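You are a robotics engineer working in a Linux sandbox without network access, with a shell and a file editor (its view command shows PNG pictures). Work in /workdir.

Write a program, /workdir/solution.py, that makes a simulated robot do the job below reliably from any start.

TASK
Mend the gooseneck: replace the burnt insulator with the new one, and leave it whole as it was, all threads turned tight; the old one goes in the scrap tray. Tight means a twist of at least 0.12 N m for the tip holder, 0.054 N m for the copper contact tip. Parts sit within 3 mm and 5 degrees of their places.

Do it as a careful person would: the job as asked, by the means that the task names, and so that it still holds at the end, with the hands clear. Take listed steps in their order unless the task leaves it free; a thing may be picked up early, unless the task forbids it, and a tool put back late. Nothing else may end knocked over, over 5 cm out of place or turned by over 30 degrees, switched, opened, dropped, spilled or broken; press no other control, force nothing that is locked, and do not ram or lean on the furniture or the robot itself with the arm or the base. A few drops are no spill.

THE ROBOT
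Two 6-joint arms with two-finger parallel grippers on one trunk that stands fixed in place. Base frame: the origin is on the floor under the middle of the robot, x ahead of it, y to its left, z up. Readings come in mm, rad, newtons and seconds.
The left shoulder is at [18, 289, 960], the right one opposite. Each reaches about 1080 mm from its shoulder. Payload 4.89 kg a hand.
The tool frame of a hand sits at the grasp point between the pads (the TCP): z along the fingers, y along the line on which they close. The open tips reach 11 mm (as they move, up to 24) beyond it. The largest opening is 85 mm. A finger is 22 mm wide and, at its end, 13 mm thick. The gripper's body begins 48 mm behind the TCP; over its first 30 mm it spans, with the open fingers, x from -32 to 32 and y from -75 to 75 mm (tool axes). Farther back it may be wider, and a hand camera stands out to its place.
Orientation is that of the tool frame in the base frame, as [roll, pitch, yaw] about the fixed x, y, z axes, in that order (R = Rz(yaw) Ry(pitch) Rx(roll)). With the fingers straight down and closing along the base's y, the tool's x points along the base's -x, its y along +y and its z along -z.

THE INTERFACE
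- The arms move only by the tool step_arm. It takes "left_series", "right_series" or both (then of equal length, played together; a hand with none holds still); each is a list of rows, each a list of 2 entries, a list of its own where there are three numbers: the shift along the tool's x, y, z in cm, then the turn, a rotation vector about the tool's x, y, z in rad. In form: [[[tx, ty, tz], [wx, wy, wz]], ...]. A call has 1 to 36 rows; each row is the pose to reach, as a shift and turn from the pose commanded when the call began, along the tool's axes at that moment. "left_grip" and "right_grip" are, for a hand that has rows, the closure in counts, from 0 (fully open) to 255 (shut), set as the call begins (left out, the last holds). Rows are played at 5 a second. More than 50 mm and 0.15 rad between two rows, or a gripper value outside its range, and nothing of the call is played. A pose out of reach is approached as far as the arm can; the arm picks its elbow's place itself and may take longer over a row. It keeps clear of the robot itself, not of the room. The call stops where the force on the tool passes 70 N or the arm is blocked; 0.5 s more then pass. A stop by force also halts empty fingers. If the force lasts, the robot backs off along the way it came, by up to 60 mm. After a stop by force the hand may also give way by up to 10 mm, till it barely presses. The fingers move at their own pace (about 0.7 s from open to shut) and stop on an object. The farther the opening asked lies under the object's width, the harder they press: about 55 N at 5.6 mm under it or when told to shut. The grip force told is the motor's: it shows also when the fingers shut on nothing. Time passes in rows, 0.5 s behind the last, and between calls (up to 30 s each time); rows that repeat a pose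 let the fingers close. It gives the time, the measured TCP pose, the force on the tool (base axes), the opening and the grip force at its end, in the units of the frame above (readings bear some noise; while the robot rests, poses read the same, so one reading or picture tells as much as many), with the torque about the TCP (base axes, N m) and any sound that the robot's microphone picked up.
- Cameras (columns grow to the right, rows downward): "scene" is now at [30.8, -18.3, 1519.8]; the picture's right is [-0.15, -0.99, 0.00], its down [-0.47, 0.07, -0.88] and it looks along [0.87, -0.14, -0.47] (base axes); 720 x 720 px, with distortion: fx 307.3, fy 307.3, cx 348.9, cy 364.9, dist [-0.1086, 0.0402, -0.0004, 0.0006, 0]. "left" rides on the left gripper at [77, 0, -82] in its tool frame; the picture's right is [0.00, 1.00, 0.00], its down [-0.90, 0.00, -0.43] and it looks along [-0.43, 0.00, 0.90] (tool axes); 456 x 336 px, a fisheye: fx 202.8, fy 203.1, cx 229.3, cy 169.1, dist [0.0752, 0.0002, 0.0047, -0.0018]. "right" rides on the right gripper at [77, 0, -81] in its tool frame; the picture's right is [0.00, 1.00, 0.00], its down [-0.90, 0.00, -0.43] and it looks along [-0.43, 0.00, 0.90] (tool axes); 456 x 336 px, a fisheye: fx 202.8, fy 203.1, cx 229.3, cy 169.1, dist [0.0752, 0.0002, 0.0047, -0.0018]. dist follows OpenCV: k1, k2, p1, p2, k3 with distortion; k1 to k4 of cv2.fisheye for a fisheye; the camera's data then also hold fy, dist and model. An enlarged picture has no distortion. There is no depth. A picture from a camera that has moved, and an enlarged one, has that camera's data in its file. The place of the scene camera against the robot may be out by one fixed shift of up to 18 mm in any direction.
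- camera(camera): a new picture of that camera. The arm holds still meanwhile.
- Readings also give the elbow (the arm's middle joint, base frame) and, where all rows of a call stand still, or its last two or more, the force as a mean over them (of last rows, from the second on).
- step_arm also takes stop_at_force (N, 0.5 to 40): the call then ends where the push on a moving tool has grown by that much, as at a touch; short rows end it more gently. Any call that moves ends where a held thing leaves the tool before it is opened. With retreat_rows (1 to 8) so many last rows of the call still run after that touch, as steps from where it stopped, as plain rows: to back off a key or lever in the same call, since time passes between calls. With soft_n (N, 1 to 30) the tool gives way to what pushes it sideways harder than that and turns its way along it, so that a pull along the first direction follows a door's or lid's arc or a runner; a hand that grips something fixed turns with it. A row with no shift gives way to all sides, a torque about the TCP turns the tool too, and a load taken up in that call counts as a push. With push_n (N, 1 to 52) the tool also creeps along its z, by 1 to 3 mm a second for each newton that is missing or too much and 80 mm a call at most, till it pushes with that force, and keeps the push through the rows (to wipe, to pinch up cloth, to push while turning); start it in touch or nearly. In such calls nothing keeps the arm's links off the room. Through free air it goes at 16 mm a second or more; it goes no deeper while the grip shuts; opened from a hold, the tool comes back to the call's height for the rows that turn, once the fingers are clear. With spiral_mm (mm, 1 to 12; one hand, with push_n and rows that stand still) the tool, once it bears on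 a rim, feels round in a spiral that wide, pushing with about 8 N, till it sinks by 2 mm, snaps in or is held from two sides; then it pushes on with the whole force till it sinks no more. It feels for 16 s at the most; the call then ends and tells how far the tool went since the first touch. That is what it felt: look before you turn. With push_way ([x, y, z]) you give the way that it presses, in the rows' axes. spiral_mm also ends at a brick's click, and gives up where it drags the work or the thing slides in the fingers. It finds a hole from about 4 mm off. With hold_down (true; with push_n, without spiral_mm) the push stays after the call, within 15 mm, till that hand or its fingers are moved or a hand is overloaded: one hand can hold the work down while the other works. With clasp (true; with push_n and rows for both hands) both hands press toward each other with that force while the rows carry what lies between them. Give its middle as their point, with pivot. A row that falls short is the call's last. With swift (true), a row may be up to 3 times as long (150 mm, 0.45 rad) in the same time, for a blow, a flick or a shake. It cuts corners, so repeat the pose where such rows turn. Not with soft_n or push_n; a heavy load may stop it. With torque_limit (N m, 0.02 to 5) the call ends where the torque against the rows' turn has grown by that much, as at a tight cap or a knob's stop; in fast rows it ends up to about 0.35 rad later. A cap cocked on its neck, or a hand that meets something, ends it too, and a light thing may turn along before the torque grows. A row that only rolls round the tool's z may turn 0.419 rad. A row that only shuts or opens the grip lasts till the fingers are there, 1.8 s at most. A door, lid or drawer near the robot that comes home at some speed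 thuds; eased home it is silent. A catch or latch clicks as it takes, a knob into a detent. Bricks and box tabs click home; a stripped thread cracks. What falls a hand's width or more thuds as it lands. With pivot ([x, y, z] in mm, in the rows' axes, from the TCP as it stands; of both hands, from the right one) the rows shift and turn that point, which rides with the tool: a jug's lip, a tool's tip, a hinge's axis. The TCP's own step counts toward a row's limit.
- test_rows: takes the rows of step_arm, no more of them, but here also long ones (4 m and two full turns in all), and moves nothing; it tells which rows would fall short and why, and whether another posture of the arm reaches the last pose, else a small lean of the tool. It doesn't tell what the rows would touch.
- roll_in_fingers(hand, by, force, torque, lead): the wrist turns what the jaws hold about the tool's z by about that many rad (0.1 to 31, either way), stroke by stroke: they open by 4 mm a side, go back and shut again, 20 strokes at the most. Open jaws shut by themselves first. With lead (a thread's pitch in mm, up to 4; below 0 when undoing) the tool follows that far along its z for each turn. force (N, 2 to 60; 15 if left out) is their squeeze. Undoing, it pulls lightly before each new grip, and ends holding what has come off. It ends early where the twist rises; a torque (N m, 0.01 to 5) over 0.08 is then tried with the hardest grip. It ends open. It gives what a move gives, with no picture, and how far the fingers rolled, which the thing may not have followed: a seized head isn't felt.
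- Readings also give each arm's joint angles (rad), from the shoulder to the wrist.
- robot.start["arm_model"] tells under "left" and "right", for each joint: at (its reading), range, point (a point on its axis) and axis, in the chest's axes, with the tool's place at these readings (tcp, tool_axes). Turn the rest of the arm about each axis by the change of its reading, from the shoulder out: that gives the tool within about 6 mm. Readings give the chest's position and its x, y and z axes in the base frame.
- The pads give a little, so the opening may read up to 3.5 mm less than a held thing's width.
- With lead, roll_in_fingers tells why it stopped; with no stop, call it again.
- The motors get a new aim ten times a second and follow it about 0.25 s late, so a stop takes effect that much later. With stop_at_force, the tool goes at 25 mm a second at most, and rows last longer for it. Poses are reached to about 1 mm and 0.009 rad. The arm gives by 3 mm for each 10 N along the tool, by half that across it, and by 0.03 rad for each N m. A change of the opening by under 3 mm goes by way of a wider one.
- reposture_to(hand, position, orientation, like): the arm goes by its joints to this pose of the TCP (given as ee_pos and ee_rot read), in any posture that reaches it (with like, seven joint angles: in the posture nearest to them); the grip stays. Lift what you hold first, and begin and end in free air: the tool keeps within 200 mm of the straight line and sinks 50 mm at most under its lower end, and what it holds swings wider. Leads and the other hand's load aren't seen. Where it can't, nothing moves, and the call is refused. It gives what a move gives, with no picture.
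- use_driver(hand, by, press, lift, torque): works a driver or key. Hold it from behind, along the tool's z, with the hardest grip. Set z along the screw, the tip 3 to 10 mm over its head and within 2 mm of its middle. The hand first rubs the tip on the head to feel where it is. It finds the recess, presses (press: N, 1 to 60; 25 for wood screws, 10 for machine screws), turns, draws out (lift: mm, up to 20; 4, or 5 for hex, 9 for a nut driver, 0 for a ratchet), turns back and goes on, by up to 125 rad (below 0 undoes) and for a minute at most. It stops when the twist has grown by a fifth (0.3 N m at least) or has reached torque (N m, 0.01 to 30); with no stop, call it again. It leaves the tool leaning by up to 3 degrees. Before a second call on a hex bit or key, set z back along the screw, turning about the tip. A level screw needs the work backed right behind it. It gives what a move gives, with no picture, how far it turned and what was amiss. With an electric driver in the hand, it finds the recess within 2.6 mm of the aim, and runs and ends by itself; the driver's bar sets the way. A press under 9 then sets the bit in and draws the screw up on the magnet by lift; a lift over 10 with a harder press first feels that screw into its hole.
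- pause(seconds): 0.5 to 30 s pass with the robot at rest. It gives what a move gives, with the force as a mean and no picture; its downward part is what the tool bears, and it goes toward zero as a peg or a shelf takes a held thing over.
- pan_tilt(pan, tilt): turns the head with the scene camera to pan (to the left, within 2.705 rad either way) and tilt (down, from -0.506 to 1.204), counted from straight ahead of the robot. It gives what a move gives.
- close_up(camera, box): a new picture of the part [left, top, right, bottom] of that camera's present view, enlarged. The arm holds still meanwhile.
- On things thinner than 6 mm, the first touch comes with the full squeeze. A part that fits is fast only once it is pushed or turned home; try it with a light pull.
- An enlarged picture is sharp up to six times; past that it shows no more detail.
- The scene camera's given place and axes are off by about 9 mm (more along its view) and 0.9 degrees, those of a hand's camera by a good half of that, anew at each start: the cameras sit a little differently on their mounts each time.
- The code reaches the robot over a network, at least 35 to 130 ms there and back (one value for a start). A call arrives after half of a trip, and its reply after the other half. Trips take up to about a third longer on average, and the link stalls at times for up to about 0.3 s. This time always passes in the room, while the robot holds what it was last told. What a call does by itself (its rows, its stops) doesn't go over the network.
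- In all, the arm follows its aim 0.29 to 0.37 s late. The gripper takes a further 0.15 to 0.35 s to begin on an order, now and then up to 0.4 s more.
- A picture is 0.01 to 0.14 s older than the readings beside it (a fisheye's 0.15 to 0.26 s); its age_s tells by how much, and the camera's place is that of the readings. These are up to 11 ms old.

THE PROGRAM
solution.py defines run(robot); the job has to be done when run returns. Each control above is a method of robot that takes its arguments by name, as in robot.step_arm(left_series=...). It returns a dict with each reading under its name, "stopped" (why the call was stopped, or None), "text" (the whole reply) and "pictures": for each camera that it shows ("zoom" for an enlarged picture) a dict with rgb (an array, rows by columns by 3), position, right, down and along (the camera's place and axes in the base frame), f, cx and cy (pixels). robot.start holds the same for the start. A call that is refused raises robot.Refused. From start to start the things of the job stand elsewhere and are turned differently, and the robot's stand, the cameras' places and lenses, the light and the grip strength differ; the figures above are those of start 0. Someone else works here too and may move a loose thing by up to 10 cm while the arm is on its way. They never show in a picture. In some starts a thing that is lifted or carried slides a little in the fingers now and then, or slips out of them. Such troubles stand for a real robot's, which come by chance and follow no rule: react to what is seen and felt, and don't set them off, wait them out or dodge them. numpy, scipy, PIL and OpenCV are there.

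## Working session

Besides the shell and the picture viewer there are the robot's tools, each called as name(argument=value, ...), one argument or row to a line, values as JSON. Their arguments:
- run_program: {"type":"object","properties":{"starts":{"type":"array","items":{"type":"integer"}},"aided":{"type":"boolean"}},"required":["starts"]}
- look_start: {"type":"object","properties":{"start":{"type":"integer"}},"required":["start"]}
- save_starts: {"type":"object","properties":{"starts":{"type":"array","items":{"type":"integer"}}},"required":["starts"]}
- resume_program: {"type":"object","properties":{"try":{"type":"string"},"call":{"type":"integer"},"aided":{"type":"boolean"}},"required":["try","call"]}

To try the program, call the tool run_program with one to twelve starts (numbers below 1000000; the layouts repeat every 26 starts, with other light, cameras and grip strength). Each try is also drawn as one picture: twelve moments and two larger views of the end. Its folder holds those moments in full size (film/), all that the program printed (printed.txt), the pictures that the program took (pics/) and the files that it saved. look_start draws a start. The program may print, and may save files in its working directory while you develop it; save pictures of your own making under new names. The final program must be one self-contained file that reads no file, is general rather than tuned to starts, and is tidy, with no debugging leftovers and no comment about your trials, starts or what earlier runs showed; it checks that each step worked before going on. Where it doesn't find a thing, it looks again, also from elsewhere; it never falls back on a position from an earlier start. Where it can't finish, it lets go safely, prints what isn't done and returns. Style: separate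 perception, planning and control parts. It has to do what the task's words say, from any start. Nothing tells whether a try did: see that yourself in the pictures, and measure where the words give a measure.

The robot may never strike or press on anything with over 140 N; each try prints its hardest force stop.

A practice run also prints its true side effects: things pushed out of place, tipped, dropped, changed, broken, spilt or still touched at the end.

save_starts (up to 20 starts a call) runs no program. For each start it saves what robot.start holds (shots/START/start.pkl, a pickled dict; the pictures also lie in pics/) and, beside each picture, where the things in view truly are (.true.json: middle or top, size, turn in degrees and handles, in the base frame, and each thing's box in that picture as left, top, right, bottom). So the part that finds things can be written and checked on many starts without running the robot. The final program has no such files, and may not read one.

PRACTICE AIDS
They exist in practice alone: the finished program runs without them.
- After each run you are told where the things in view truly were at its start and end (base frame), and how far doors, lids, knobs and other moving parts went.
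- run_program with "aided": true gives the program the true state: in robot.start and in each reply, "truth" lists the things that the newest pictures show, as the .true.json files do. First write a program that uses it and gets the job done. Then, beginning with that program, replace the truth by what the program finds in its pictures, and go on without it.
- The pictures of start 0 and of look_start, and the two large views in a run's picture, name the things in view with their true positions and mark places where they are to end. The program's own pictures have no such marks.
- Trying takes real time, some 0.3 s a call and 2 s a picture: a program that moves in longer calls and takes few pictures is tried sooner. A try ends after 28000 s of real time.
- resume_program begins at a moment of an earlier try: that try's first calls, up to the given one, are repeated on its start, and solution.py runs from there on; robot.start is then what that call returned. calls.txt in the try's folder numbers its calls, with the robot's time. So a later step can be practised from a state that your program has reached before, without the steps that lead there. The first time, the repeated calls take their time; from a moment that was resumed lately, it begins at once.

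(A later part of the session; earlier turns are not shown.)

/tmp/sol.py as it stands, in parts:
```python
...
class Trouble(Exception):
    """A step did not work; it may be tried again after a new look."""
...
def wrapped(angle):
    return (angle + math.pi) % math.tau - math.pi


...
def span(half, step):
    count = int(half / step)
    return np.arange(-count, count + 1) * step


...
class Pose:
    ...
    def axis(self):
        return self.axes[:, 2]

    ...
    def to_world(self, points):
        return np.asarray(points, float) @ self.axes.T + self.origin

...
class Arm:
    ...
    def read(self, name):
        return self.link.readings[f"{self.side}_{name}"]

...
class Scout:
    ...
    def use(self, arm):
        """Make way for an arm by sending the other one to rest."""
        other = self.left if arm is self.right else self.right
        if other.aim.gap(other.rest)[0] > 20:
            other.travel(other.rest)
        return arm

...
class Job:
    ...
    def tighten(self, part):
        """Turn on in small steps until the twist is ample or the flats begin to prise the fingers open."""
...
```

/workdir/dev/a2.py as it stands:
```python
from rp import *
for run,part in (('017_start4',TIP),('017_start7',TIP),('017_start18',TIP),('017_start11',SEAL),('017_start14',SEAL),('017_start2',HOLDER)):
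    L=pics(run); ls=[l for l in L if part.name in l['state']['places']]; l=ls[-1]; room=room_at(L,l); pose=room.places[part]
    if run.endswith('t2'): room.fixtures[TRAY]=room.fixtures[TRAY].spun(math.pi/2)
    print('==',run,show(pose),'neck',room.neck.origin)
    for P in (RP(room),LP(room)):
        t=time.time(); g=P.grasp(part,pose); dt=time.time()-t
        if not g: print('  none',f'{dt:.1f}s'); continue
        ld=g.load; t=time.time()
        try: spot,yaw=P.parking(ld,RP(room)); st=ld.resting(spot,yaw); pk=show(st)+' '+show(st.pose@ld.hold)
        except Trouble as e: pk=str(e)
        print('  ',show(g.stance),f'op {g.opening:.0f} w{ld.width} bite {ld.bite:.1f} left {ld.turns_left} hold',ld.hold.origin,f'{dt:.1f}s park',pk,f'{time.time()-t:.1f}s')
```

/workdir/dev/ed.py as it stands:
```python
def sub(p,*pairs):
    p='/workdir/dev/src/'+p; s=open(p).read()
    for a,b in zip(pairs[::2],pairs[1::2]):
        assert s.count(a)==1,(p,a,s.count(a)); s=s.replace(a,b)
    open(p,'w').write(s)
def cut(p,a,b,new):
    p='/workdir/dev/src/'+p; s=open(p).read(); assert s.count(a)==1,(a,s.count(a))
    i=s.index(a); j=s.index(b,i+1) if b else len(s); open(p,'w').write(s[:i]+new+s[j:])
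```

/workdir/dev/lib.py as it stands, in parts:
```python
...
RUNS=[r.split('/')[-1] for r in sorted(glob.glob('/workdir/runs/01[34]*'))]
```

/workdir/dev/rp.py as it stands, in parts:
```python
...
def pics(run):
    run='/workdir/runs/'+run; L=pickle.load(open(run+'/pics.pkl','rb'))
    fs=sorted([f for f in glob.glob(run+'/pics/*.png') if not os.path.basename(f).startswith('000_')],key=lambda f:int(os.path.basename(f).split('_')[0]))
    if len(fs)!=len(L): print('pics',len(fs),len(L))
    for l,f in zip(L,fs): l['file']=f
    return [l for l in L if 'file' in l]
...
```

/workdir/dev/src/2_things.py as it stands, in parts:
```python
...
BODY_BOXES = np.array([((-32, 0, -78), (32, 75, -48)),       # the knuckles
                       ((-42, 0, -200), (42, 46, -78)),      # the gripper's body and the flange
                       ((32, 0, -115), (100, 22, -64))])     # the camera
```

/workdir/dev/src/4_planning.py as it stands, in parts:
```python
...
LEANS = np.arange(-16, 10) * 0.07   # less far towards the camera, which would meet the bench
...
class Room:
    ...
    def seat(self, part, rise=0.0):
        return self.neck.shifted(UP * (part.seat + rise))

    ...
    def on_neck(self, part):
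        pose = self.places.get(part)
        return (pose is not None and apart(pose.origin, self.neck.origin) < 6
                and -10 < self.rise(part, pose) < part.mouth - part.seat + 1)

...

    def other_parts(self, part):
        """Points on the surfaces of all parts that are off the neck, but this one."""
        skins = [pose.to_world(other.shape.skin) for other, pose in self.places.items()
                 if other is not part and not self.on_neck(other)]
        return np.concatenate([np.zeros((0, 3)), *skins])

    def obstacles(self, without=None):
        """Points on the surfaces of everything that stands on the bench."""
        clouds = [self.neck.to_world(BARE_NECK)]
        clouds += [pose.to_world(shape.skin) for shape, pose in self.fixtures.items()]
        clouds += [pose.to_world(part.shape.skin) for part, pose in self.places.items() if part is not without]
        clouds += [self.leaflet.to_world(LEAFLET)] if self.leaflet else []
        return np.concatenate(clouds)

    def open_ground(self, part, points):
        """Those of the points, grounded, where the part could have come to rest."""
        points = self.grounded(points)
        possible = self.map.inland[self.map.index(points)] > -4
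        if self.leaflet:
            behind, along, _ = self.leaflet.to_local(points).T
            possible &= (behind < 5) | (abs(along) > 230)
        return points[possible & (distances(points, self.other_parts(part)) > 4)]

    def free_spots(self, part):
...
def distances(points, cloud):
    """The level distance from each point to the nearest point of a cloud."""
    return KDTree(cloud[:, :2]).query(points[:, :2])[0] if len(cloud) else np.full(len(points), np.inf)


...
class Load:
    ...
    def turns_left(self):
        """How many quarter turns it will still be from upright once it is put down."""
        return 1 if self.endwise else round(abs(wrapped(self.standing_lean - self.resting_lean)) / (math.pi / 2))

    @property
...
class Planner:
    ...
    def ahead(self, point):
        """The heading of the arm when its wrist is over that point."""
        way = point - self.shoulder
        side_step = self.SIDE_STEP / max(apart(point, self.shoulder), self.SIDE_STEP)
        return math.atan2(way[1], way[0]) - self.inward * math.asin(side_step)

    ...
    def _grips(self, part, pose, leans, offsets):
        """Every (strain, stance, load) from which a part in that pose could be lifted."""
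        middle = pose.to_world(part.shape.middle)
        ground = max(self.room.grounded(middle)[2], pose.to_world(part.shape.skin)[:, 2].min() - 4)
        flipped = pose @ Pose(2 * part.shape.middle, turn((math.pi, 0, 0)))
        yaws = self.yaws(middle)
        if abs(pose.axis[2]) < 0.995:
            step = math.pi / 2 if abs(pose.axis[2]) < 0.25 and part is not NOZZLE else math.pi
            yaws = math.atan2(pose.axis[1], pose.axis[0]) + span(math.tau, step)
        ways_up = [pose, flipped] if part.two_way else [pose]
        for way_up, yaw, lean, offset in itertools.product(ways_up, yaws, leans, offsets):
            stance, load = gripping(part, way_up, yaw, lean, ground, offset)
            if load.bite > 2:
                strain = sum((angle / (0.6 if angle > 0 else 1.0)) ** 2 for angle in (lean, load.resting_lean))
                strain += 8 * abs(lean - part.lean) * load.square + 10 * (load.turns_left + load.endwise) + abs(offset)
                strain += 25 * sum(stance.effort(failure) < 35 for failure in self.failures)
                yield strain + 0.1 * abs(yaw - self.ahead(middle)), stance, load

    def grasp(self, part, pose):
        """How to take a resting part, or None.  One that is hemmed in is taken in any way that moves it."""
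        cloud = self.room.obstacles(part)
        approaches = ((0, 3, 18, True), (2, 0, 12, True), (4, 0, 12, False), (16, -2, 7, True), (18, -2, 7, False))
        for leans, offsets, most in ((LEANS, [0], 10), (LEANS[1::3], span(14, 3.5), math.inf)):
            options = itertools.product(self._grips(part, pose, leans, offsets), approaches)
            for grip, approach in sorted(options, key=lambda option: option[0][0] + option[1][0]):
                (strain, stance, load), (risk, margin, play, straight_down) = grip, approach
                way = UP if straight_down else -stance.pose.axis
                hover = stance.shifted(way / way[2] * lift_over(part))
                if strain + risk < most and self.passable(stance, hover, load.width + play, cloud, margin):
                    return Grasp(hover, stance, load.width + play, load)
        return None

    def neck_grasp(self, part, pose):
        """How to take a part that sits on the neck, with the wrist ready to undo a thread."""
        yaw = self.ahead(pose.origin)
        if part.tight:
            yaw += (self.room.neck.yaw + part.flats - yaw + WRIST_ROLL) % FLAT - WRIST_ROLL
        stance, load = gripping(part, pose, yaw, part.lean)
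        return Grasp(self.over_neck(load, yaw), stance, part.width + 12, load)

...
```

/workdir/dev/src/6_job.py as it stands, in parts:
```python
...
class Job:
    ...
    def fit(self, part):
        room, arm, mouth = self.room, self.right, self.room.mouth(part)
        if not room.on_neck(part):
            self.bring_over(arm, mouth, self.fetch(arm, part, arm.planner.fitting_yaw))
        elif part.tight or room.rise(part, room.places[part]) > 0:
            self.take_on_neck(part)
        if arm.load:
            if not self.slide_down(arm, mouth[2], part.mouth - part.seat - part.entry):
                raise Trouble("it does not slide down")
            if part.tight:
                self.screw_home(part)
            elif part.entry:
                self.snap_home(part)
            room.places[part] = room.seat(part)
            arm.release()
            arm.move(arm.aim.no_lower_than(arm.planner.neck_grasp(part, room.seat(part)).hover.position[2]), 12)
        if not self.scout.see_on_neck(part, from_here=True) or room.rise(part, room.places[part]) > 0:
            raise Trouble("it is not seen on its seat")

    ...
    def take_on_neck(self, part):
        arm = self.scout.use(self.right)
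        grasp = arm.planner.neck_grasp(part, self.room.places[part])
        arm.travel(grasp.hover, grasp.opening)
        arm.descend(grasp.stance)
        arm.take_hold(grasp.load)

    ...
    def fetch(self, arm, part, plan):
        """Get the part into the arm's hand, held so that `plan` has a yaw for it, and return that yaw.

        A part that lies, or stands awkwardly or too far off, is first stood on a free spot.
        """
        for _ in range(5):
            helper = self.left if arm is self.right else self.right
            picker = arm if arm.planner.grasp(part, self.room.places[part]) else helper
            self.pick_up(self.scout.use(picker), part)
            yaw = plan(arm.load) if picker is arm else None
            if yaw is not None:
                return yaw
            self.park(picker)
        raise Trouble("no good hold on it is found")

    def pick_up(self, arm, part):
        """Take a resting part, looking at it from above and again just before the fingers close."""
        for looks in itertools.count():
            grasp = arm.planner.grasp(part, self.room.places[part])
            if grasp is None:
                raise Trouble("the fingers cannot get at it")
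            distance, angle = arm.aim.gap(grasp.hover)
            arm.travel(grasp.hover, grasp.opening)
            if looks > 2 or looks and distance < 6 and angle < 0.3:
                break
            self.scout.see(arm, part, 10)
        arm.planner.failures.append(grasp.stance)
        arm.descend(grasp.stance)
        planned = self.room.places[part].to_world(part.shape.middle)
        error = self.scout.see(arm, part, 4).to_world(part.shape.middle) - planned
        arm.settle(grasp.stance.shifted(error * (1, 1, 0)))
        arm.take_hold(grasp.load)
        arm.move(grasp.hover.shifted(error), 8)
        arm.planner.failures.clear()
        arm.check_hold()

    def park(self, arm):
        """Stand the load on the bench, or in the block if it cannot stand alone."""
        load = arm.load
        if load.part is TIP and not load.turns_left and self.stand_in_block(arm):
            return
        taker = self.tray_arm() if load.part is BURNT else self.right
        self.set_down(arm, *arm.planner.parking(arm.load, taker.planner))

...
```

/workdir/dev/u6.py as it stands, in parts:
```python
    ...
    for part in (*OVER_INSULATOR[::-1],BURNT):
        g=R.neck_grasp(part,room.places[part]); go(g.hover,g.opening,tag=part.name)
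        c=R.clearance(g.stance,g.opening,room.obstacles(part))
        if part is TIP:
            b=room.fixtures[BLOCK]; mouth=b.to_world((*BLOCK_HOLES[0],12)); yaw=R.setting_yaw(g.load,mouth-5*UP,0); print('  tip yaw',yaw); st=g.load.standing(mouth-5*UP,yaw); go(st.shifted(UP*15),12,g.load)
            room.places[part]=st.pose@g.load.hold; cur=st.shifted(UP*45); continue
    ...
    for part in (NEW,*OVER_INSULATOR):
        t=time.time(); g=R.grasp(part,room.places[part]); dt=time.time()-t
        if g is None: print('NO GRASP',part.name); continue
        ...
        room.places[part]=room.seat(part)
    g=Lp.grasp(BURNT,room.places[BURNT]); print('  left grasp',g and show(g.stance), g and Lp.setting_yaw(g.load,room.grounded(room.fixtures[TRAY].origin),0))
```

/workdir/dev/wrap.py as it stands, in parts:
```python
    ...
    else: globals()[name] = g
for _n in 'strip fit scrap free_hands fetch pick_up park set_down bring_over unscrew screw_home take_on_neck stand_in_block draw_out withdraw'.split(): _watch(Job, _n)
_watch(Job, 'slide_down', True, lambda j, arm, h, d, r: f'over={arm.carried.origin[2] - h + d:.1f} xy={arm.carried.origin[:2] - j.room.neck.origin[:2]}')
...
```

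```bash
cd /workdir/dev; cat > /tmp/e.py <<'E'
import sys; sys.path.insert(0,'/workdir/dev')
from ed import *
sub('2_things.py','''                       ((-42, 0, -200), (42, 46, -78)),      # the gripper's body and the flange
''','''                       ((-42, 0, -105), (42, 46, -78)),      # the gripper's body
                       ((-55, 0, -200), (50, 50, -105)),     # the flange
''')
sub('4_planning.py','''        return 1 if self.endwise else round(abs(wrapped(self.standing_lean - self.resting_lean)) / (math.pi / 2))
''','''        quarters = 1 if self.endwise else round(abs(wrapped(self.standing_lean - self.resting_lean)) / (math.pi / 2))
        return quarters % 2 if self.part.two_way else quarters
''',
'''                strain += 8 * abs(lean - part.lean) * load.square + 10 * (load.turns_left + load.endwise) + abs(offset)
''','''                strain += 8 * abs(lean - part.lean) * load.square + 10 * (load.turns_left + load.endwise)
                strain += abs(offset) + 5 * max(0, 3.5 - load.bite)
''',
'''        for way_up, yaw, lean, offset in itertools.product(ways_up, yaws, leans, offsets):
''','''        ways_up = [way_up for way_up in ways_up if way_up.axis[2] > -0.75] or ways_up
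        for way_up, yaw, lean, offset in itertools.product(ways_up, yaws, leans, offsets):
''')
E
python /tmp/e.py; ./mk.sh; python a2.py
sed -i 's/yaw=R.setting_yaw(g.load,mouth-5\*UP,0)/yaw=next(R.setting_yaws(g.load,mouth-7*UP,-1.5),None)/; s/g.load.standing(mouth-5\*UP,yaw)/g.load.standing(mouth-7*UP,yaw)/; s/Lp.setting_yaw(g.load,room.grounded(room.fixtures\[TRAY\].origin),0)/next(Lp.setting_yaws(g.load,room.grounded(room.fixtures[TRAY].origin),0),None)/' u6.py; python -c "from lib import *; print(len(RUNS))"; (for k in 0 3 6 9 12 15 18 21; do python u6.py $k $((k+3)) > /tmp/u6_$k.txt 2>&1 & done; wait); cat /tmp/u6_0.txt | head -24; grep -hE "NO GRASP|None|UNREACH|Error|Trouble|route|no lookout" /tmp/u6_*.txt | cut -c1-200| head -20; grep -h "contact tip grasp" /tmp/u6_*.txt
```

```text
== 017_start4 P([ 767.25 -356.73  747.83] ax[ 0.89 -0.44 -0.07]) neck [789.58 -90.05 740.19]
   S(784,-365,766 y1.11 l0.00) op 55 w37.0 bite 5.0 left 1 hold [-0.   18.46 17.93] 0.5s park S(762,18,766 y-0.91 l0.00) P([776.19  29.22 747.95] ax[-0.79 -0.61 -0.07]) 0.1s
  none 0.9s
== 017_start7 P([ 814.27 -398.78  742.26] ax[0.8  0.44 0.41]) neck [ 839.96 -140.73  739.97]
   S(817,-397,768 y-2.64 l0.00) op 24 w11.8 bite 3.4 left 0 hold [-3.21 -0.   25.29] 0.4s park S(744,-192,760 y1.94 l-1.15) P([ 751.96 -212.73  746.65] ax[-0. -0.  1.]) 0.0s
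  none 0.6s
== 017_start18 P([ 926.53 -271.52  747.34] ax[-0.31  0.95 -0.07]) neck [ 840.27 -190.14  739.96]
   S(921,-254,765 y0.31 l0.00) op 55 w37.0 bite 4.9 left 1 hold [ -0.   -18.46  18.02] 0.9s park S(752,-274,766 y0.54 l0.00) P([ 761.77 -289.97  747.69] ax[-0.51  0.86 -0.07]) 0.2s
  none 1.2s
== 017_start11 P([839.19 -97.23 740.36] ax[-0.  0.  1.]) neck [ 839.66 -190.33  740.03]
  none 4.8s
  none 2.6s
== 017_start14 P([ 727.33 -150.66  739.35] ax[ 0. -0.  1.]) neck [ 789.84 -139.63  740.  ]
   S(724,-150,768 y-0.07 l0.42) op 32 w20.0 bite 3.5 left 0 hold [ 8.98  0.   27.13] 3.0s park S(699,-284,768 y0.00 l0.42) P([ 701.84 -283.63  740.  ] ax[ 0. -0.  1.]) 0.0s
   S(726,-151,767 y-0.03 l0.21) op 32 w20.0 bite 3.5 left 0 hold [ 4.29  0.   27.52] 1.9s park S(700,-283,768 y-0.43 l0.21) P([ 701.84 -283.63  740.  ] ax[-0. -0.  1.]) 0.0s
== 017_start2 P([783.7   77.22 749.41] ax[ 0.28  0.95 -0.1 ]) neck [789.59 -40.76 740.05]
   S(788,92,767 y2.85 l0.00) op 50 w32.0 bite 5.0 left 1 hold [ 0.   15.92 17.59] 0.6s park S(702,-185,767 y0.15 l0.00) P([ 699.14 -169.03  749.62] ax[ 0.15 -0.98 -0.1 ]) 0.0s
   S(796,119,763 y1.28 l-1.05) op 35 w16.7 bite 3.5 left 0 hold [ 9.94 -0.   44.31] 0.1s park S(687,-175,782 y-0.60 l0.62) P([ 701.59 -184.76  740.05] ax[ 0. -0.  1.]) 0.0s
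19
== 013_start0 [ 890. -140.  740.] new [-97. -71.   0.] leaf (array([244.  , -35.68,   0.  ]), -0.02)
   route park 2.7s (882,-141,1060 y0.17 l0.35) (890,-10,910 y0.17 l0.35) (854,-34,847 y0.30 l0.35) 
   gas nozzle grasp (882,-141,934 y0.17 l0.35) cl 7.0 park [-28. 108.   0.] (854,-34,802 y0.30 l0.35) 0.1s
   route contact tip 4.1s (780,-140,1060 y-2.62 l-0.00) (890,-140,987 y-2.62 l-0.00) 
  tip yaw -0.1320683219810631
   route gas diffuser 2.5s (890,-270,980 y-0.13 l-0.00) (890,-140,979 y0.17 l-0.00) (890,-140,964 y0.17 l-0.00) 
   route park 2.3s (780,-140,980 y0.00 l0.00) (802,-284,811 y0.00 l0.00) 
   gas diffuser grasp (890,-140,932 y0.17 l0.00) cl 5.5 park [ -88. -144.    0.] (802,-284,766 y0.00 l0.00) 0.1s
   route tip holder 4.1s (802,-284,871 y0.00 l0.00) (890,-140,987 y-2.09 l-0.00) (890,-140,957 y-2.09 l-0.00) 
   route park 2.3s (778,-140,951 y0.20 l0.00) (778,-140,811 y0.20 l0.00) 
   tip holder grasp (890,-140,922 y-2.09 l0.00) cl 2.2 park [-112.    0.    0.] (778,-140,766 y0.20 l0.00) 0.1s
   route steel sleeve 2.8s (780,-140,910 y0.20 l0.00) (890,-140,955 y0.17 l-0.00) (890,-140,940 y0.17 l-0.00) 
   steel sleeve grasp (890,-140,906 y0.17 l0.00) cl 3.7 park [ -40. -192.    0.] (850,-332,766 y-0.06 l0.00) 0.1s
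   route green ring 3.2s (890,-270,910 y-0.06 l0.00) (890,-140,980 y-0.06 l0.00) (890,-140,940 y0.17 l-0.00) 
   route park 2.5s (890,-140,970 y0.17 l-0.00) (802,64,841 y0.43 l0.00) (802,64,811 y0.43 l0.00) 
   green ring grasp (890,-140,898 y0.17 l0.00) cl 0.1 park [-88. 204.   0.] (802,64,766 y0.43 l0.00) 0.1s
   route burnt insulator 2.8s (780,-10,910 y0.43 l0.00) (890,-140,970 y0.17 l-0.00) (890,-140,940 y0.17 l-0.00) 
   burnt insulator grasp (890,-140,884 y0.17 l0.00) cl 3.9 park [-136.   72.    0.] (754,-68,766 y0.30 l0.00) 1.0s
   new insulator grasp (793,-211,766 y0.10 l0.00) 46.0 fit yaw 0.17 0.6s
   route fit 3.2s (793,-211,911 y0.10 l0.00) (890,-140,955 y0.17 l-0.00) (890,-140,940 y0.17 l-0.00) 
   green ring grasp (802,64,766 y0.43 l0.00) 38.0 fit yaw 0.17 0.6s
   route fit 3.2s (802,64,841 y0.43 l0.00) (890,-140,970 y0.17 l-0.00) (890,-140,940 y0.17 l-0.00) 
   steel sleeve grasp (850,-332,766 y-0.06 l0.00) 38.0 fit yaw 0.17 0.6s
   route fit 3.3s (890,-270,980 y-0.06 l0.00) (890,-140,940 y0.17 l-0.00) 
   route park 2.7s (882,-141,1060 y0.17 l0.35) (890,-10,910 y0.17 l0.35) (854,-34,847 y0.30 l0.35) 
   route contact tip 4.1s (780,-140,1060 y-2.62 l-0.00) (890,-140,987 y-2.62 l-0.00) 
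   route gas diffuser 2.5s (890,-270,980 y-0.13 l-0.00) (890,-140,979 y0.17 l-0.00) (890,-140,964 y0.17 l-0.00) 
   route park 2.3s (780,-140,980 y0.00 l0.00) (802,-284,811 y0.00 l0.00) 
   route tip holder 4.1s (802,-284,871 y0.00 l0.00) (890,-140,987 y-2.09 l-0.00) (890,-140,957 y-2.09 l-0.00) 
   route park 2.3s (778,-140,951 y0.20 l0.00) (778,-140,811 y0.20 l0.00) 
   route steel sleeve 2.8s (780,-140,910 y0.20 l0.00) (890,-140,955 y0.17 l-0.00) (890,-140,940 y0.17 l-0.00) 
   route green ring 3.2s (890,-270,910 y-0.06 l0.00) (890,-140,980 y-0.06 l0.00) (890,-140,940 y0.17 l-0.00) 
   route park 2.5s (890,-140,970 y0.17 l-0.00) (802,64,841 y0.43 l0.00) (802,64,811 y0.43 l0.00) 
   route burnt insulator 2.8s (780,-10,910 y0.43 l0.00) (890,-140,970 y0.17 l-0.00) (890,-140,940 y0.17 l-0.00) 
   route fit 3.2s (793,-211,911 y0.10 l0.00) (890,-140,955 y0.17 l-0.00) (890,-140,940 y0.17 l-0.00) 
   route fit 3.2s (802,64,841 y0.43 l0.00) (890,-140,970 y0.17 l-0.00) (890,-140,940 y0.17 l-0.00) 
   route fit 3.3s (890,-270,980 y-0.06 l0.00) (890,-140,940 y0.17 l-0.00) 
   route fit 3.2s (780,-140,840 y0.20 l0.00) (890,-140,980 y0.20 l0.00) (890,-140,940 y2.97 l-0.00) 
   route fetch 2.5s (890,-140,980 y0.00 l0.00) (780,-140,910 y0.00 l0.00) (802,-284,811 y0.00 l0.00) 
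   route fit 6.1s (780,-140,980 y0.00 l0.00) (890,-140,964 y0.17 l-0.00) 
   route fit 7.3s (912,-398,863 y-0.13 l0.00) (890,-140,986 y2.97 l-0.00) (890,-140,971 y2.97 l-0.00) 
   route fetch 4.9s (780,-140,980 y2.97 l-0.00) (854,-34,929 y0.30 l0.35) (854,-34,869 y0.30 l0.35) 
   route fit 4.5s (854,-34,1044 y0.30 l0.35) (882,-141,1030 y0.17 l0.35) 
   route survey 2.5s (790,-90,980 y1.83 l0.35) (790,-90,980 y2.87 l-0.35) (735,-75,995 y2.87 l-0.35) 
   contact tip grasp (912,-398,778 y-0.13 l0.00) 29.8 fit yaw 2.97 0.9s
   contact tip grasp (816,-348,778 y-0.08 l0.00) 29.8 fit yaw 3.06 1.0s
   contact tip grasp (816,-298,778 y-0.02 l0.00) 29.8 fit yaw 3.12 1.0s
   contact tip grasp (812,-404,778 y-0.16 l0.00) 29.8 fit yaw 2.93 1.1s
   contact tip grasp (866,-448,778 y-0.20 l0.00) 29.8 fit yaw 2.92 0.7s
   contact tip grasp (812,-344,778 y-0.08 l0.00) 29.8 fit yaw 3.06 1.0s
   contact tip grasp (866,-294,778 y-0.01 l0.00) 29.8 fit yaw 3.1 0.6s
   contact tip grasp (812,-350,778 y-0.09 l0.00) 29.8 fit yaw 2.99 1.0s
   contact tip grasp (816,-250,778 y0.05 l0.00) 29.8 fit yaw 3.12 1.3s
   contact tip grasp (816,-294,778 y-0.01 l0.00) 29.8 fit yaw 3.12 1.0s
   contact tip grasp (866,-448,778 y-0.20 l0.00) 29.8 fit yaw 2.92 1.0s
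   contact tip grasp (812,-254,778 y0.04 l0.00) 29.8 fit yaw 3.12 1.0s
   contact tip grasp (816,-448,778 y-0.22 l0.00) 29.8 fit yaw 2.93 1.0s
   contact tip grasp (866,-448,778 y-0.20 l0.00) 29.8 fit yaw 2.92 0.9s
   contact tip grasp (866,-304,778 y-0.02 l0.00) 29.8 fit yaw 3.04 0.8s
   contact tip grasp (912,-398,778 y-0.13 l0.00) 29.8 fit yaw 2.97 1.3s
   contact tip grasp (866,-398,778 y-0.14 l0.00) 29.8 fit yaw 2.98 1.3s
   contact tip grasp (862,-398,778 y-0.14 l0.00) 29.8 fit yaw 2.98 0.9s
   contact tip grasp (812,-354,778 y-0.09 l0.00) 29.8 fit yaw 2.99 1.3s
```

```bash
cd /workdir/dev; cat > /tmp/e.py <<'E'
import sys; sys.path.insert(0,'/workdir/dev')
from ed import *
cut('4_planning.py','    def other_parts(self, part):','    def obstacles','''    def other_parts(self, part):
        """Points on the surface of each part that is off the neck, but this one."""
        return {other: pose.to_world(other.shape.skin) for other, pose in self.places.items()
                if other is not part and not self.on_neck(other)}

    def neighbours(self, part):
        """The loose parts that are close to this one, the closest first."""
        skin = self.places[part].to_world(part.shape.skin)
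        gaps = {other: distances(skin, cloud).min() for other, cloud in self.other_parts(part).items()}
        return [other for other in sorted(gaps, key=gaps.get) if gaps[other] < max(30, other.shape.length / 2)]

''')
sub('4_planning.py','''        return points[possible & (distances(points, self.other_parts(part)) > 4)]
''','''        for cloud in self.other_parts(part).values():
            possible &= distances(points, cloud) > 4
        return points[possible]
''',
'''    return KDTree(cloud[:, :2]).query(points[:, :2])[0] if len(cloud) else np.full(len(points), np.inf)
''','''    return KDTree(cloud[:, :2]).query(points[:, :2])[0]
''',
'''    def grasp(self, part, pose):
        """How to take a resting part, or None.  One that is hemmed in is taken in any way that moves it."""
        cloud = self.room.obstacles(part)
''','''    def grasp(self, part, makeshift=True):
        """How to take a resting part, or None.  A makeshift hold may only serve to move it into the open."""
        cloud, pose = self.room.obstacles(part), self.room.places[part]
''',
'''        for leans, offsets, most in ((LEANS, [0], 10), (LEANS[1::3], span(14, 3.5), math.inf)):
''','''        for leans, offsets, most in [(LEANS, [0], 10)] + makeshift * [(LEANS[1::3], span(14, 3.5), math.inf)]:
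''',
'''    def neck_grasp(self, part, pose):
        """How to take a part that sits on the neck, with the wrist ready to undo a thread."""
        yaw = self.ahead(pose.origin)
''','''    def neck_grasp(self, part):
        """How to take a part that sits on the neck, with the wrist ready to undo a thread."""
        pose = self.room.places[part]
        yaw = self.ahead(pose.origin)
''')
sub('6_job.py','arm.planner.neck_grasp(part, room.seat(part)).hover','arm.planner.neck_grasp(part).hover',
'arm.planner.neck_grasp(part, self.room.places[part])','arm.planner.neck_grasp(part)',
'''            helper = self.left if arm is self.right else self.right
            picker = arm if arm.planner.grasp(part, self.room.places[part]) else helper
            self.pick_up(self.scout.use(picker), part)
''','''            picker = self.picker(part, arm, False) or self.make_room(part) or self.picker(part, arm, True)
            if picker is None:
                raise Trouble("the fingers cannot get at it")
            self.pick_up(self.scout.use(picker), part)
''',
'''    def pick_up(self, arm, part):''','''    def picker(self, part, first_choice, makeshift):
        """An arm that can take the part, or None."""
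        arms = sorted((self.right, self.left), key=lambda arm: arm is not first_choice)
        return next((arm for arm in arms if arm.planner.grasp(part, makeshift)), None)

    def make_room(self, part):
        """Move away the loose parts that hem this one in."""
        for neighbour in self.room.neighbours(part):
            arm = self.picker(neighbour, self.right, False)
            if arm:
                self.pick_up(self.scout.use(arm), neighbour)
                self.park(arm)

    def pick_up(self, arm, part):''',
'''            picker = self.picker(part, arm, False) or self.make_room(part) or self.picker(part, arm, True)
            if picker is None:
''','''            if not self.picker(part, arm, makeshift=False):
                self.make_room(part)
            picker = self.picker(part, arm, makeshift=False) or self.picker(part, arm, makeshift=True)
            if picker is None:
''',
'self.picker(neighbour, self.right, False)','self.picker(neighbour, self.right, makeshift=False)',
'grasp = arm.planner.grasp(part, self.room.places[part])','grasp = arm.planner.grasp(part)')
E
python /tmp/e.py; sed -i "s/stand_in_block draw_out withdraw/stand_in_block draw_out withdraw make_room/" wrap.py; ./mk.sh; sed -i 's/P.grasp(part,pose)/P.grasp(part)/' a2.py; sed -i 's/R.grasp(part,room.places\[part\])/R.grasp(part)/; s/R.neck_grasp(part,room.places\[part\])/R.neck_grasp(part)/; s/Lp.grasp(BURNT,room.places\[BURNT\])/Lp.grasp(BURNT)/' u6.py; python u6.py 0 1 | tail -3; sed -i "s/    print('==',run,show(pose)/    print([(q.name,bool(RP(room).grasp(q,False))) for q in room.neighbours(part)])\n&/" a2.py; python a2.py | grep '^\['
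```

```text
   contact tip grasp (912,-398,778 y-0.13 l0.00) 29.8 fit yaw 2.97 0.3s
   gas nozzle grasp (854,-34,802 y0.30 l0.35) 45.0 fit yaw 0.17 0.3s
  left grasp (754,-68,766 y-0.45 l0.00) -0.046023388109205754
[]
[]
[]
[('gas nozzle', True)]
[('burnt insulator', True)]
[]
```

run_program(
  starts=[26,29,39,43,48,32,36,45,51,35,27,46],
  aided=true,
)

```text
start 26: the program ran to its end; ended at 1165 s after 652 calls; force stops 0; side effects: none; picture: runs/020_start26/film.png
truly, at the start (base frame, mm): new insulator middle [793.0, -211.0, 747.0], turned -23.0 degrees; long nozzle middle [890.0, -140.0, 916.0], turned -90.0 degrees; burnt insulator middle [890.0, -140.0, 865.0], turned -90.0 degrees; neck scrap top [890.0, 210.0, 744.0], turned -90.0 degrees
truly, at the end (base frame, mm): new insulator middle [890.0, -141.0, 865.0], turned -26.0 degrees; long nozzle middle [890.0, -140.0, 916.0], turned -90.0 degrees; burnt insulator middle [891.0, 208.0, 751.0], turned -64.0 degrees; neck scrap top [890.0, 210.0, 744.0], turned -90.0 degrees
Done: the neck is whole and tight, and the burnt insulator is in the scrap tray.

start 29: the program ran to its end; ended at 1151 s after 660 calls; force stops 0; side effects: none; picture: runs/020_start29/film.png
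truly, at the start (base frame, mm): new insulator middle [775.0, -255.0, 747.0], turned -144.0 degrees; long nozzle middle [890.0, -140.0, 916.0], turned -90.0 degrees; burnt insulator middle [890.0, -140.0, 865.0], turned -90.0 degrees; neck scrap top [890.0, 210.0, 744.0], turned -90.0 degrees
truly, at the end (base frame, mm): new insulator middle [890.0, -140.0, 865.0], turned -137.0 degrees; long nozzle middle [891.0, -140.0, 916.0], turned -90.0 degrees; burnt insulator middle [889.0, 210.0, 751.0], turned -67.0 degrees; neck scrap top [890.0, 210.0, 744.0], turned -90.0 degrees
While trying to take off the gas diffuser: it slipped out of the fingers.
Done: the neck is whole and tight, and the burnt insulator is in the scrap tray.

start 39: the program ran to its end; ended at 1157 s after 629 calls; force stops 0; side effects: none; picture: runs/020_start39/film.png
truly, at the start (base frame, mm): new insulator middle [856.0, 21.0, 747.0], turned -76.0 degrees; long nozzle middle [840.0, -40.0, 916.0], turned -90.0 degrees; burnt insulator middle [840.0, -40.0, 865.0], turned -90.0 degrees; neck scrap top [840.0, 310.0, 744.0], turned -90.0 degrees
truly, at the end (base frame, mm): new insulator middle [840.0, -40.0, 865.0], turned 10.0 degrees; long nozzle middle [840.0, -40.0, 916.0], turned -90.0 degrees; burnt insulator middle [839.0, 312.0, 751.0], turned -61.0 degrees; neck scrap top [840.0, 310.0, 744.0], turned -90.0 degrees
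Done: the neck is whole and tight, and the burnt insulator is in the scrap tray.

start 43: the program ran to its end; ended at 1196 s after 650 calls; force stops 0; side effects: none; picture: runs/020_start43/film.png
truly, at the start (base frame, mm): new insulator middle [749.0, -178.0, 747.0], turned 179.0 degrees; long nozzle middle [840.0, -40.0, 916.0], turned -90.0 degrees; burnt insulator middle [840.0, -40.0, 865.0], turned -90.0 degrees; neck scrap top [840.0, 310.0, 744.0], turned -90.0 degrees
truly, at the end (base frame, mm): new insulator middle [840.0, -40.0, 865.0], turned -174.0 degrees; long nozzle middle [841.0, -40.0, 916.0], turned -91.0 degrees; burnt insulator middle [840.0, 310.0, 751.0], turned -61.0 degrees; neck scrap top [840.0, 310.0, 744.0], turned -90.0 degrees
Done: the neck is whole and tight, and the burnt insulator is in the scrap tray.

start 48: the program ran to its end; ended at 1234 s after 680 calls; force stops 0; side effects: none; picture: runs/020_start48/film.png
truly, at the start (base frame, mm): new insulator middle [705.0, -148.0, 747.0], turned 79.0 degrees; long nozzle middle [840.0, -40.0, 916.0], turned -90.0 degrees; burnt insulator middle [840.0, -40.0, 865.0], turned -90.0 degrees; neck scrap top [840.0, 310.0, 744.0], turned -90.0 degrees
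truly, at the end (base frame, mm): new insulator middle [840.0, -40.0, 865.0], turned 86.0 degrees; long nozzle middle [841.0, -40.0, 916.0], turned -90.0 degrees; burnt insulator middle [841.0, 309.0, 751.0], turned -65.0 degrees; neck scrap top [840.0, 310.0, 744.0], turned -90.0 degrees
While trying to fit the gas diffuser: it is not where it was.
Done: the neck is whole and tight, and the burnt insulator is in the scrap tray.

start 32: the program ran to its end; ended at 1112 s after 641 calls; force stops 0; side effects: none; picture: runs/020_start32/film.png
truly, at the start (base frame, mm): new insulator middle [791.0, -217.0, 747.0], turned 117.0 degrees; long nozzle middle [890.0, -190.0, 916.0], turned -90.0 degrees; burnt insulator middle [890.0, -190.0, 865.0], turned -90.0 degrees; neck scrap top [890.0, 160.0, 744.0], turned -90.0 degrees
truly, at the end (base frame, mm): new insulator middle [890.0, -190.0, 865.0], turned 115.0 degrees; long nozzle middle [890.0, -190.0, 916.0], turned -91.0 degrees; burnt insulator middle [889.0, 159.0, 751.0], turned -69.0 degrees; neck scrap top [890.0, 160.0, 744.0], turned -90.0 degrees
Done: the neck is whole and tight, and the burnt insulator is in the scrap tray.

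start 36: the program ran to its end; ended at 1170 s after 644 calls; force stops 0; side effects: none; picture: runs/020_start36/film.png
truly, at the start (base frame, mm): new insulator middle [886.0, -143.0, 747.0], turned -80.0 degrees; long nozzle middle [840.0, -190.0, 916.0], turned -90.0 degrees; burnt insulator middle [840.0, -190.0, 865.0], turned -90.0 degrees; neck scrap top [840.0, 160.0, 744.0], turned -90.0 degrees
truly, at the end (base frame, mm): new insulator middle [840.0, -191.0, 865.0], turned 49.0 degrees; long nozzle middle [840.0, -190.0, 916.0], turned -91.0 degrees; burnt insulator middle [838.0, 157.0, 751.0], turned 7.0 degrees; neck scrap top [840.0, 160.0, 744.0], turned -90.0 degrees
Done: the neck is whole and tight, and the burnt insulator is in the scrap tray.

start 45: the program ran to its end; ended at 1139 s after 650 calls; force stops 0; side effects: none; picture: runs/020_start45/film.png
truly, at the start (base frame, mm): new insulator middle [999.0, -300.0, 747.0], turned 36.0 degrees; long nozzle middle [890.0, -190.0, 916.0], turned -90.0 degrees; burnt insulator middle [890.0, -190.0, 865.0], turned -90.0 degrees; neck scrap top [890.0, 160.0, 744.0], turned -90.0 degrees
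truly, at the end (base frame, mm): new insulator middle [890.0, -190.0, 865.0], turned -172.0 degrees; long nozzle middle [890.0, -190.0, 916.0], turned -90.0 degrees; burnt insulator middle [889.0, 159.0, 751.0], turned -67.0 degrees; neck scrap top [890.0, 160.0, 744.0], turned -90.0 degrees
While trying to fit the new insulator: it is not where it was.
Done: the neck is whole and tight, and the burnt insulator is in the scrap tray.

start 51: the program ran to its end; ended at 1201 s after 645 calls; force stops 0; side effects: none; picture: runs/020_start51/film.png
truly, at the start (base frame, mm): new insulator middle [661.0, -292.0, 747.0], turned -135.0 degrees; long nozzle middle [790.0, -140.0, 916.0], turned -90.0 degrees; burnt insulator middle [790.0, -140.0, 865.0], turned -90.0 degrees; neck scrap top [790.0, 210.0, 744.0], turned -90.0 degrees
truly, at the end (base frame, mm): new insulator middle [790.0, -140.0, 865.0], turned -125.0 degrees; long nozzle middle [791.0, -140.0, 916.0], turned -92.0 degrees; burnt insulator middle [789.0, 210.0, 751.0], turned -23.0 degrees; neck scrap top [790.0, 210.0, 744.0], turned -90.0 degrees
While trying to scrap the burnt insulator: it is not where it was.
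Done: the neck is whole and tight, and the burnt insulator is in the scrap tray.

start 35: the program ran to its end; ended at 1097 s after 609 calls; force stops 0; side effects: none; picture: runs/020_start35/film.png
truly, at the start (base frame, mm): new insulator middle [800.0, -356.0, 747.0], turned -107.0 degrees; long nozzle middle [790.0, -40.0, 916.0], turned -90.0 degrees; burnt insulator middle [790.0, -40.0, 865.0], turned -90.0 degrees; neck scrap top [769.0, 58.0, 744.0], turned -164.0 degrees
truly, at the end (base frame, mm): new insulator middle [790.0, -40.0, 865.0], turned -86.0 degrees; long nozzle middle [790.0, -40.0, 916.0], turned -89.0 degrees; burnt insulator middle [768.0, 59.0, 751.0], turned -80.0 degrees; neck scrap top [769.0, 58.0, 744.0], turned -164.0 degrees
Done: the neck is whole and tight, and the burnt insulator is in the scrap tray.

start 27: the program ran to its end; ended at 1176 s after 637 calls; force stops 0; side effects: none; picture: runs/020_start27/film.png
truly, at the start (base frame, mm): new insulator middle [840.0, -123.0, 747.0], turned 68.0 degrees; long nozzle middle [790.0, -190.0, 916.0], turned -90.0 degrees; burnt insulator middle [790.0, -190.0, 865.0], turned -90.0 degrees; neck scrap top [790.0, 160.0, 744.0], turned -90.0 degrees
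truly, at the end (base frame, mm): new insulator middle [790.0, -190.0, 865.0], turned 167.0 degrees; long nozzle middle [791.0, -190.0, 916.0], turned -99.0 degrees; burnt insulator middle [787.0, 157.0, 751.0], turned -62.0 degrees; neck scrap top [790.0, 160.0, 744.0], turned -90.0 degrees
Done: the neck is whole and tight, and the burnt insulator is in the scrap tray.

start 46: the program ran to its end; ended at 1194 s after 633 calls; force stops 0; side effects: none; picture: runs/020_start46/film.png
truly, at the start (base frame, mm): new insulator middle [646.0, -447.0, 747.0], turned -28.0 degrees; long nozzle middle [790.0, -190.0, 916.0], turned -90.0 degrees; burnt insulator middle [790.0, -190.0, 865.0], turned -90.0 degrees; neck scrap top [790.0, 160.0, 744.0], turned -90.0 degrees
truly, at the end (base frame, mm): new insulator middle [790.0, -190.0, 865.0], turned -5.0 degrees; long nozzle middle [791.0, -190.0, 916.0], turned -98.0 degrees; burnt insulator middle [791.0, 158.0, 751.0], turned -66.0 degrees; neck scrap top [790.0, 160.0, 744.0], turned -90.0 degrees
While trying to fit the tip holder: it is not where it was.
Done: the neck is whole and tight, and the burnt insulator is in the scrap tray.
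```

```bash
cd /workdir/dev; cat > sm.py <<'E'
import sys,glob,pickle,re,os,numpy as np
Z={'new':865,'green':876,'sleeve':888,'holder':912,'diffuser':913,'copper':940,'nozzle':916}
for run in sorted(glob.glob('/workdir/runs/'+sys.argv[1]+'*')):
    log=open(run+'/log.txt').read(); L=pickle.load(open(run+'/pics.pkl','rb')); T={}
    for l in L:
        for t in l['truth'] or []: T[t['name']]=t
    out=[]
    if T:
        N=[t for n,t in T.items() if 'new' in n][0]['centre']
        for k,z in Z.items():
            t=[t for n,t in T.items() if k in n][0]; c=t['centre']; out.append(f"{k[:3]}{c[2]-z:+.0f}/{np.hypot(c[0]-N[0],c[1]-N[1]):.0f}/{t['tilt']}")
    tw=[max(map(float,re.findall(r'twist +-> (-?[\d.]+)',seg))) for seg in re.findall(r'> tighten.*?= tighten',log,re.S)]
    snd=re.findall(r'heard: (.*)',log)
    print(run[-9:],' '.join(out),'tw',tw,[s for s in snd if s not in('pop','snap')],'snaps',snd.count('snap'))
    if len(sys.argv)>2:
        for m in re.findall(r'.*(?:TROUBLE|INJECT|Error).*',log): print('    ',re.sub(' +',' ',m)[:150])
E
python sm.py 020 v; grep -h "_feel_bench\|_calibrate" ../runs/020_start2[69]/log.txt | cut -c1-220
```

```text
0_start26 new+0/0/0 gre+0/0/0 sle+0/0/0 hol+0/1/0 dif+0/0/0 cop+0/1/0 noz+0/1/0 tw [0.258, 0.228] [] snaps 1
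0_start27 new+0/0/0 gre+0/0/0 sle+0/0/0 hol+0/0/0 dif+0/0/0 cop+0/0/0 noz+0/1/1 tw [0.234, 0.216] [] snaps 1
0_start29 new+0/0/0 gre+0/1/0 sle+0/1/0 hol+0/0/0 dif+0/0/0 cop+0/0/0 noz+0/1/1 tw [0.256, 0.194] ['thud'] snaps 1
     [ 168 330.8] TROUBLE it slipped out of the fingers | move S(790.0,-188.3,810.3 y0.13 l0.00) 20 S(788.3,-179.2,847.5 y0.15 l-0.00) open 12.7 0.0 F [0.4
0_start32 new+0/0/0 gre+0/0/0 sle+0/0/0 hol+0/0/0 dif+0/0/0 cop+0/0/0 noz+0/0/1 tw [0.226, 0.222] [] snaps 1
0_start35 new+0/0/0 gre+0/1/0 sle+0/1/0 hol+0/0/0 dif+0/1/0 cop+0/0/0 noz+0/0/0 tw [0.234, 0.192] [] snaps 1
0_start36 new+0/0/0 gre+0/0/0 sle+0/0/0 hol+0/1/0 dif+0/0/0 cop+0/1/0 noz+0/1/0 tw [0.238, 0.228] [] snaps 1
0_start39 new+0/0/0 gre+0/0/0 sle+0/0/0 hol+0/0/0 dif+0/0/0 cop+0/0/0 noz+0/0/0 tw [0.248, 0.194] [] snaps 1
0_start43 new+0/0/0 gre+0/0/0 sle+0/0/0 hol+0/0/0 dif+0/0/0 cop+0/0/0 noz+0/1/0 tw [0.23, 0.2] [] snaps 1
0_start45 new+0/0/0 gre+0/0/0 sle+0/0/0 hol+0/0/0 dif+0/0/0 cop+0/0/0 noz+0/0/0 tw [0.224, 0.186] [] snaps 1
     [ 282 525.3] TROUBLE it is not where it was | see right new insulator 10 S(996.0,-301.0,811.3 y0.25 l0.14) open 45.7 0.1 F [-0.9, -0.6, -0.7]
0_start46 new+0/0/0 gre+0/0/0 sle+0/0/0 hol+0/0/0 dif+0/1/0 cop+0/0/0 noz+0/1/1 tw [0.404, 0.272] [] snaps 1
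     [ 375 685.7] TROUBLE it is not where it was | see right tip holder 4 S(678.2,-191.2,765.6 y0.15 l0.00) open 32.6 0.1 F [-0.1, 0.2, 0.0]
0_start48 new+0/0/0 gre+0/0/0 sle+0/1/0 hol+0/0/0 dif+0/0/0 cop+0/0/0 noz+0/1/1 tw [0.224, 0.184] [] snaps 1
     [ 492 892.9] TROUBLE it is not where it was | see right gas diffuser 10 S(739.2,-87.4,810.1 y0.28 l0.00) open 38.4 0.2 F [-0.4, -0.5, -0.1]
0_start51 new+0/0/0 gre+0/0/0 sle+0/0/0 hol+0/0/0 dif+0/0/0 cop+0/0/0 noz+0/1/0 tw [0.202, 0.18] [] snaps 1
     [ 599 1113.8] TROUBLE it is not where it was | see left burnt insulator 10 S(459.8,-420.1,1169.9 y0.00 l0.00) open 38.5 0.1 F [0.0, -0.3, 0.2]
[  35   58.0]  = _calibrate (View View View View View View) (10 10 15 0.05) -> None P(889.8,-140.2,740.3 y-1.57 t0) err=[-0.2 -0.2  0.3] true=[890.0, -140.0, 916.0] tilt=0 age=0 eye=[ 4.1 -6.  -4.   2.1  0.1  9.4] fit=0.
[  43   84.3]  = _feel_bench_height right -> None P(889.8,-140.2,739.5 y-1.57 t0) 
[  43   84.3]  = _calibrate (View View View View View View) (3 3 0.1 0.02) -> None P(889.9,-140.2,739.6 y-1.57 t0) err=[-0.1 -0.2 -0.4] true=[890.0, -140.0, 916.0] tilt=0 age=0 eye=[ 4.2 -6.3 -3.5  2.4 -0.1  9.6] fit=0.7
[  56  104.3]  = _calibrate (View View View) (0.001 0.001 0.001 0.) -> None P(889.9,-140.2,739.6 y-1.57 t0) err=[-0.1 -0.2 -0.4] true=[890.0, -140.0, 916.0] tilt=0 age=0 eye=[-2.9 -2.2  4.  12.9  7.  -7.9] fit=0.67 
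[  35   57.1]  = _calibrate (View View View View View View) (10 10 15 0.05) -> None P(890.0,-140.3,740.5 y-1.57 t0) err=[-0.  -0.3  0.5] true=[890.0, -140.0, 916.0] tilt=0 age=0 eye=[ 3.8  0.4 -0.4  4.6  6.1 -1.4] fit=0.
[  43   84.2]  = _feel_bench_height right -> None P(890.0,-140.3,739.6 y-1.57 t0) 
[  43   84.2]  = _calibrate (View View View View View View) (3 3 0.1 0.02) -> None P(890.0,-140.3,739.7 y-1.57 t0) err=[ 0.  -0.3 -0.3] true=[890.0, -140.0, 916.0] tilt=0 age=0 eye=[ 3.7  0.3  0.4  5.6  6.6 -1.8] fit=0.6
[  56  103.8]  = _calibrate (View View View) (0.001 0.001 0.001 0.) -> None P(890.0,-140.3,739.7 y-1.57 t0) err=[ 0.  -0.3 -0.3] true=[890.0, -140.0, 916.0] tilt=0 age=0 eye=[ -1.9   3.2 -13.8  -4.6   3.   -1.1] fit=0.68
```

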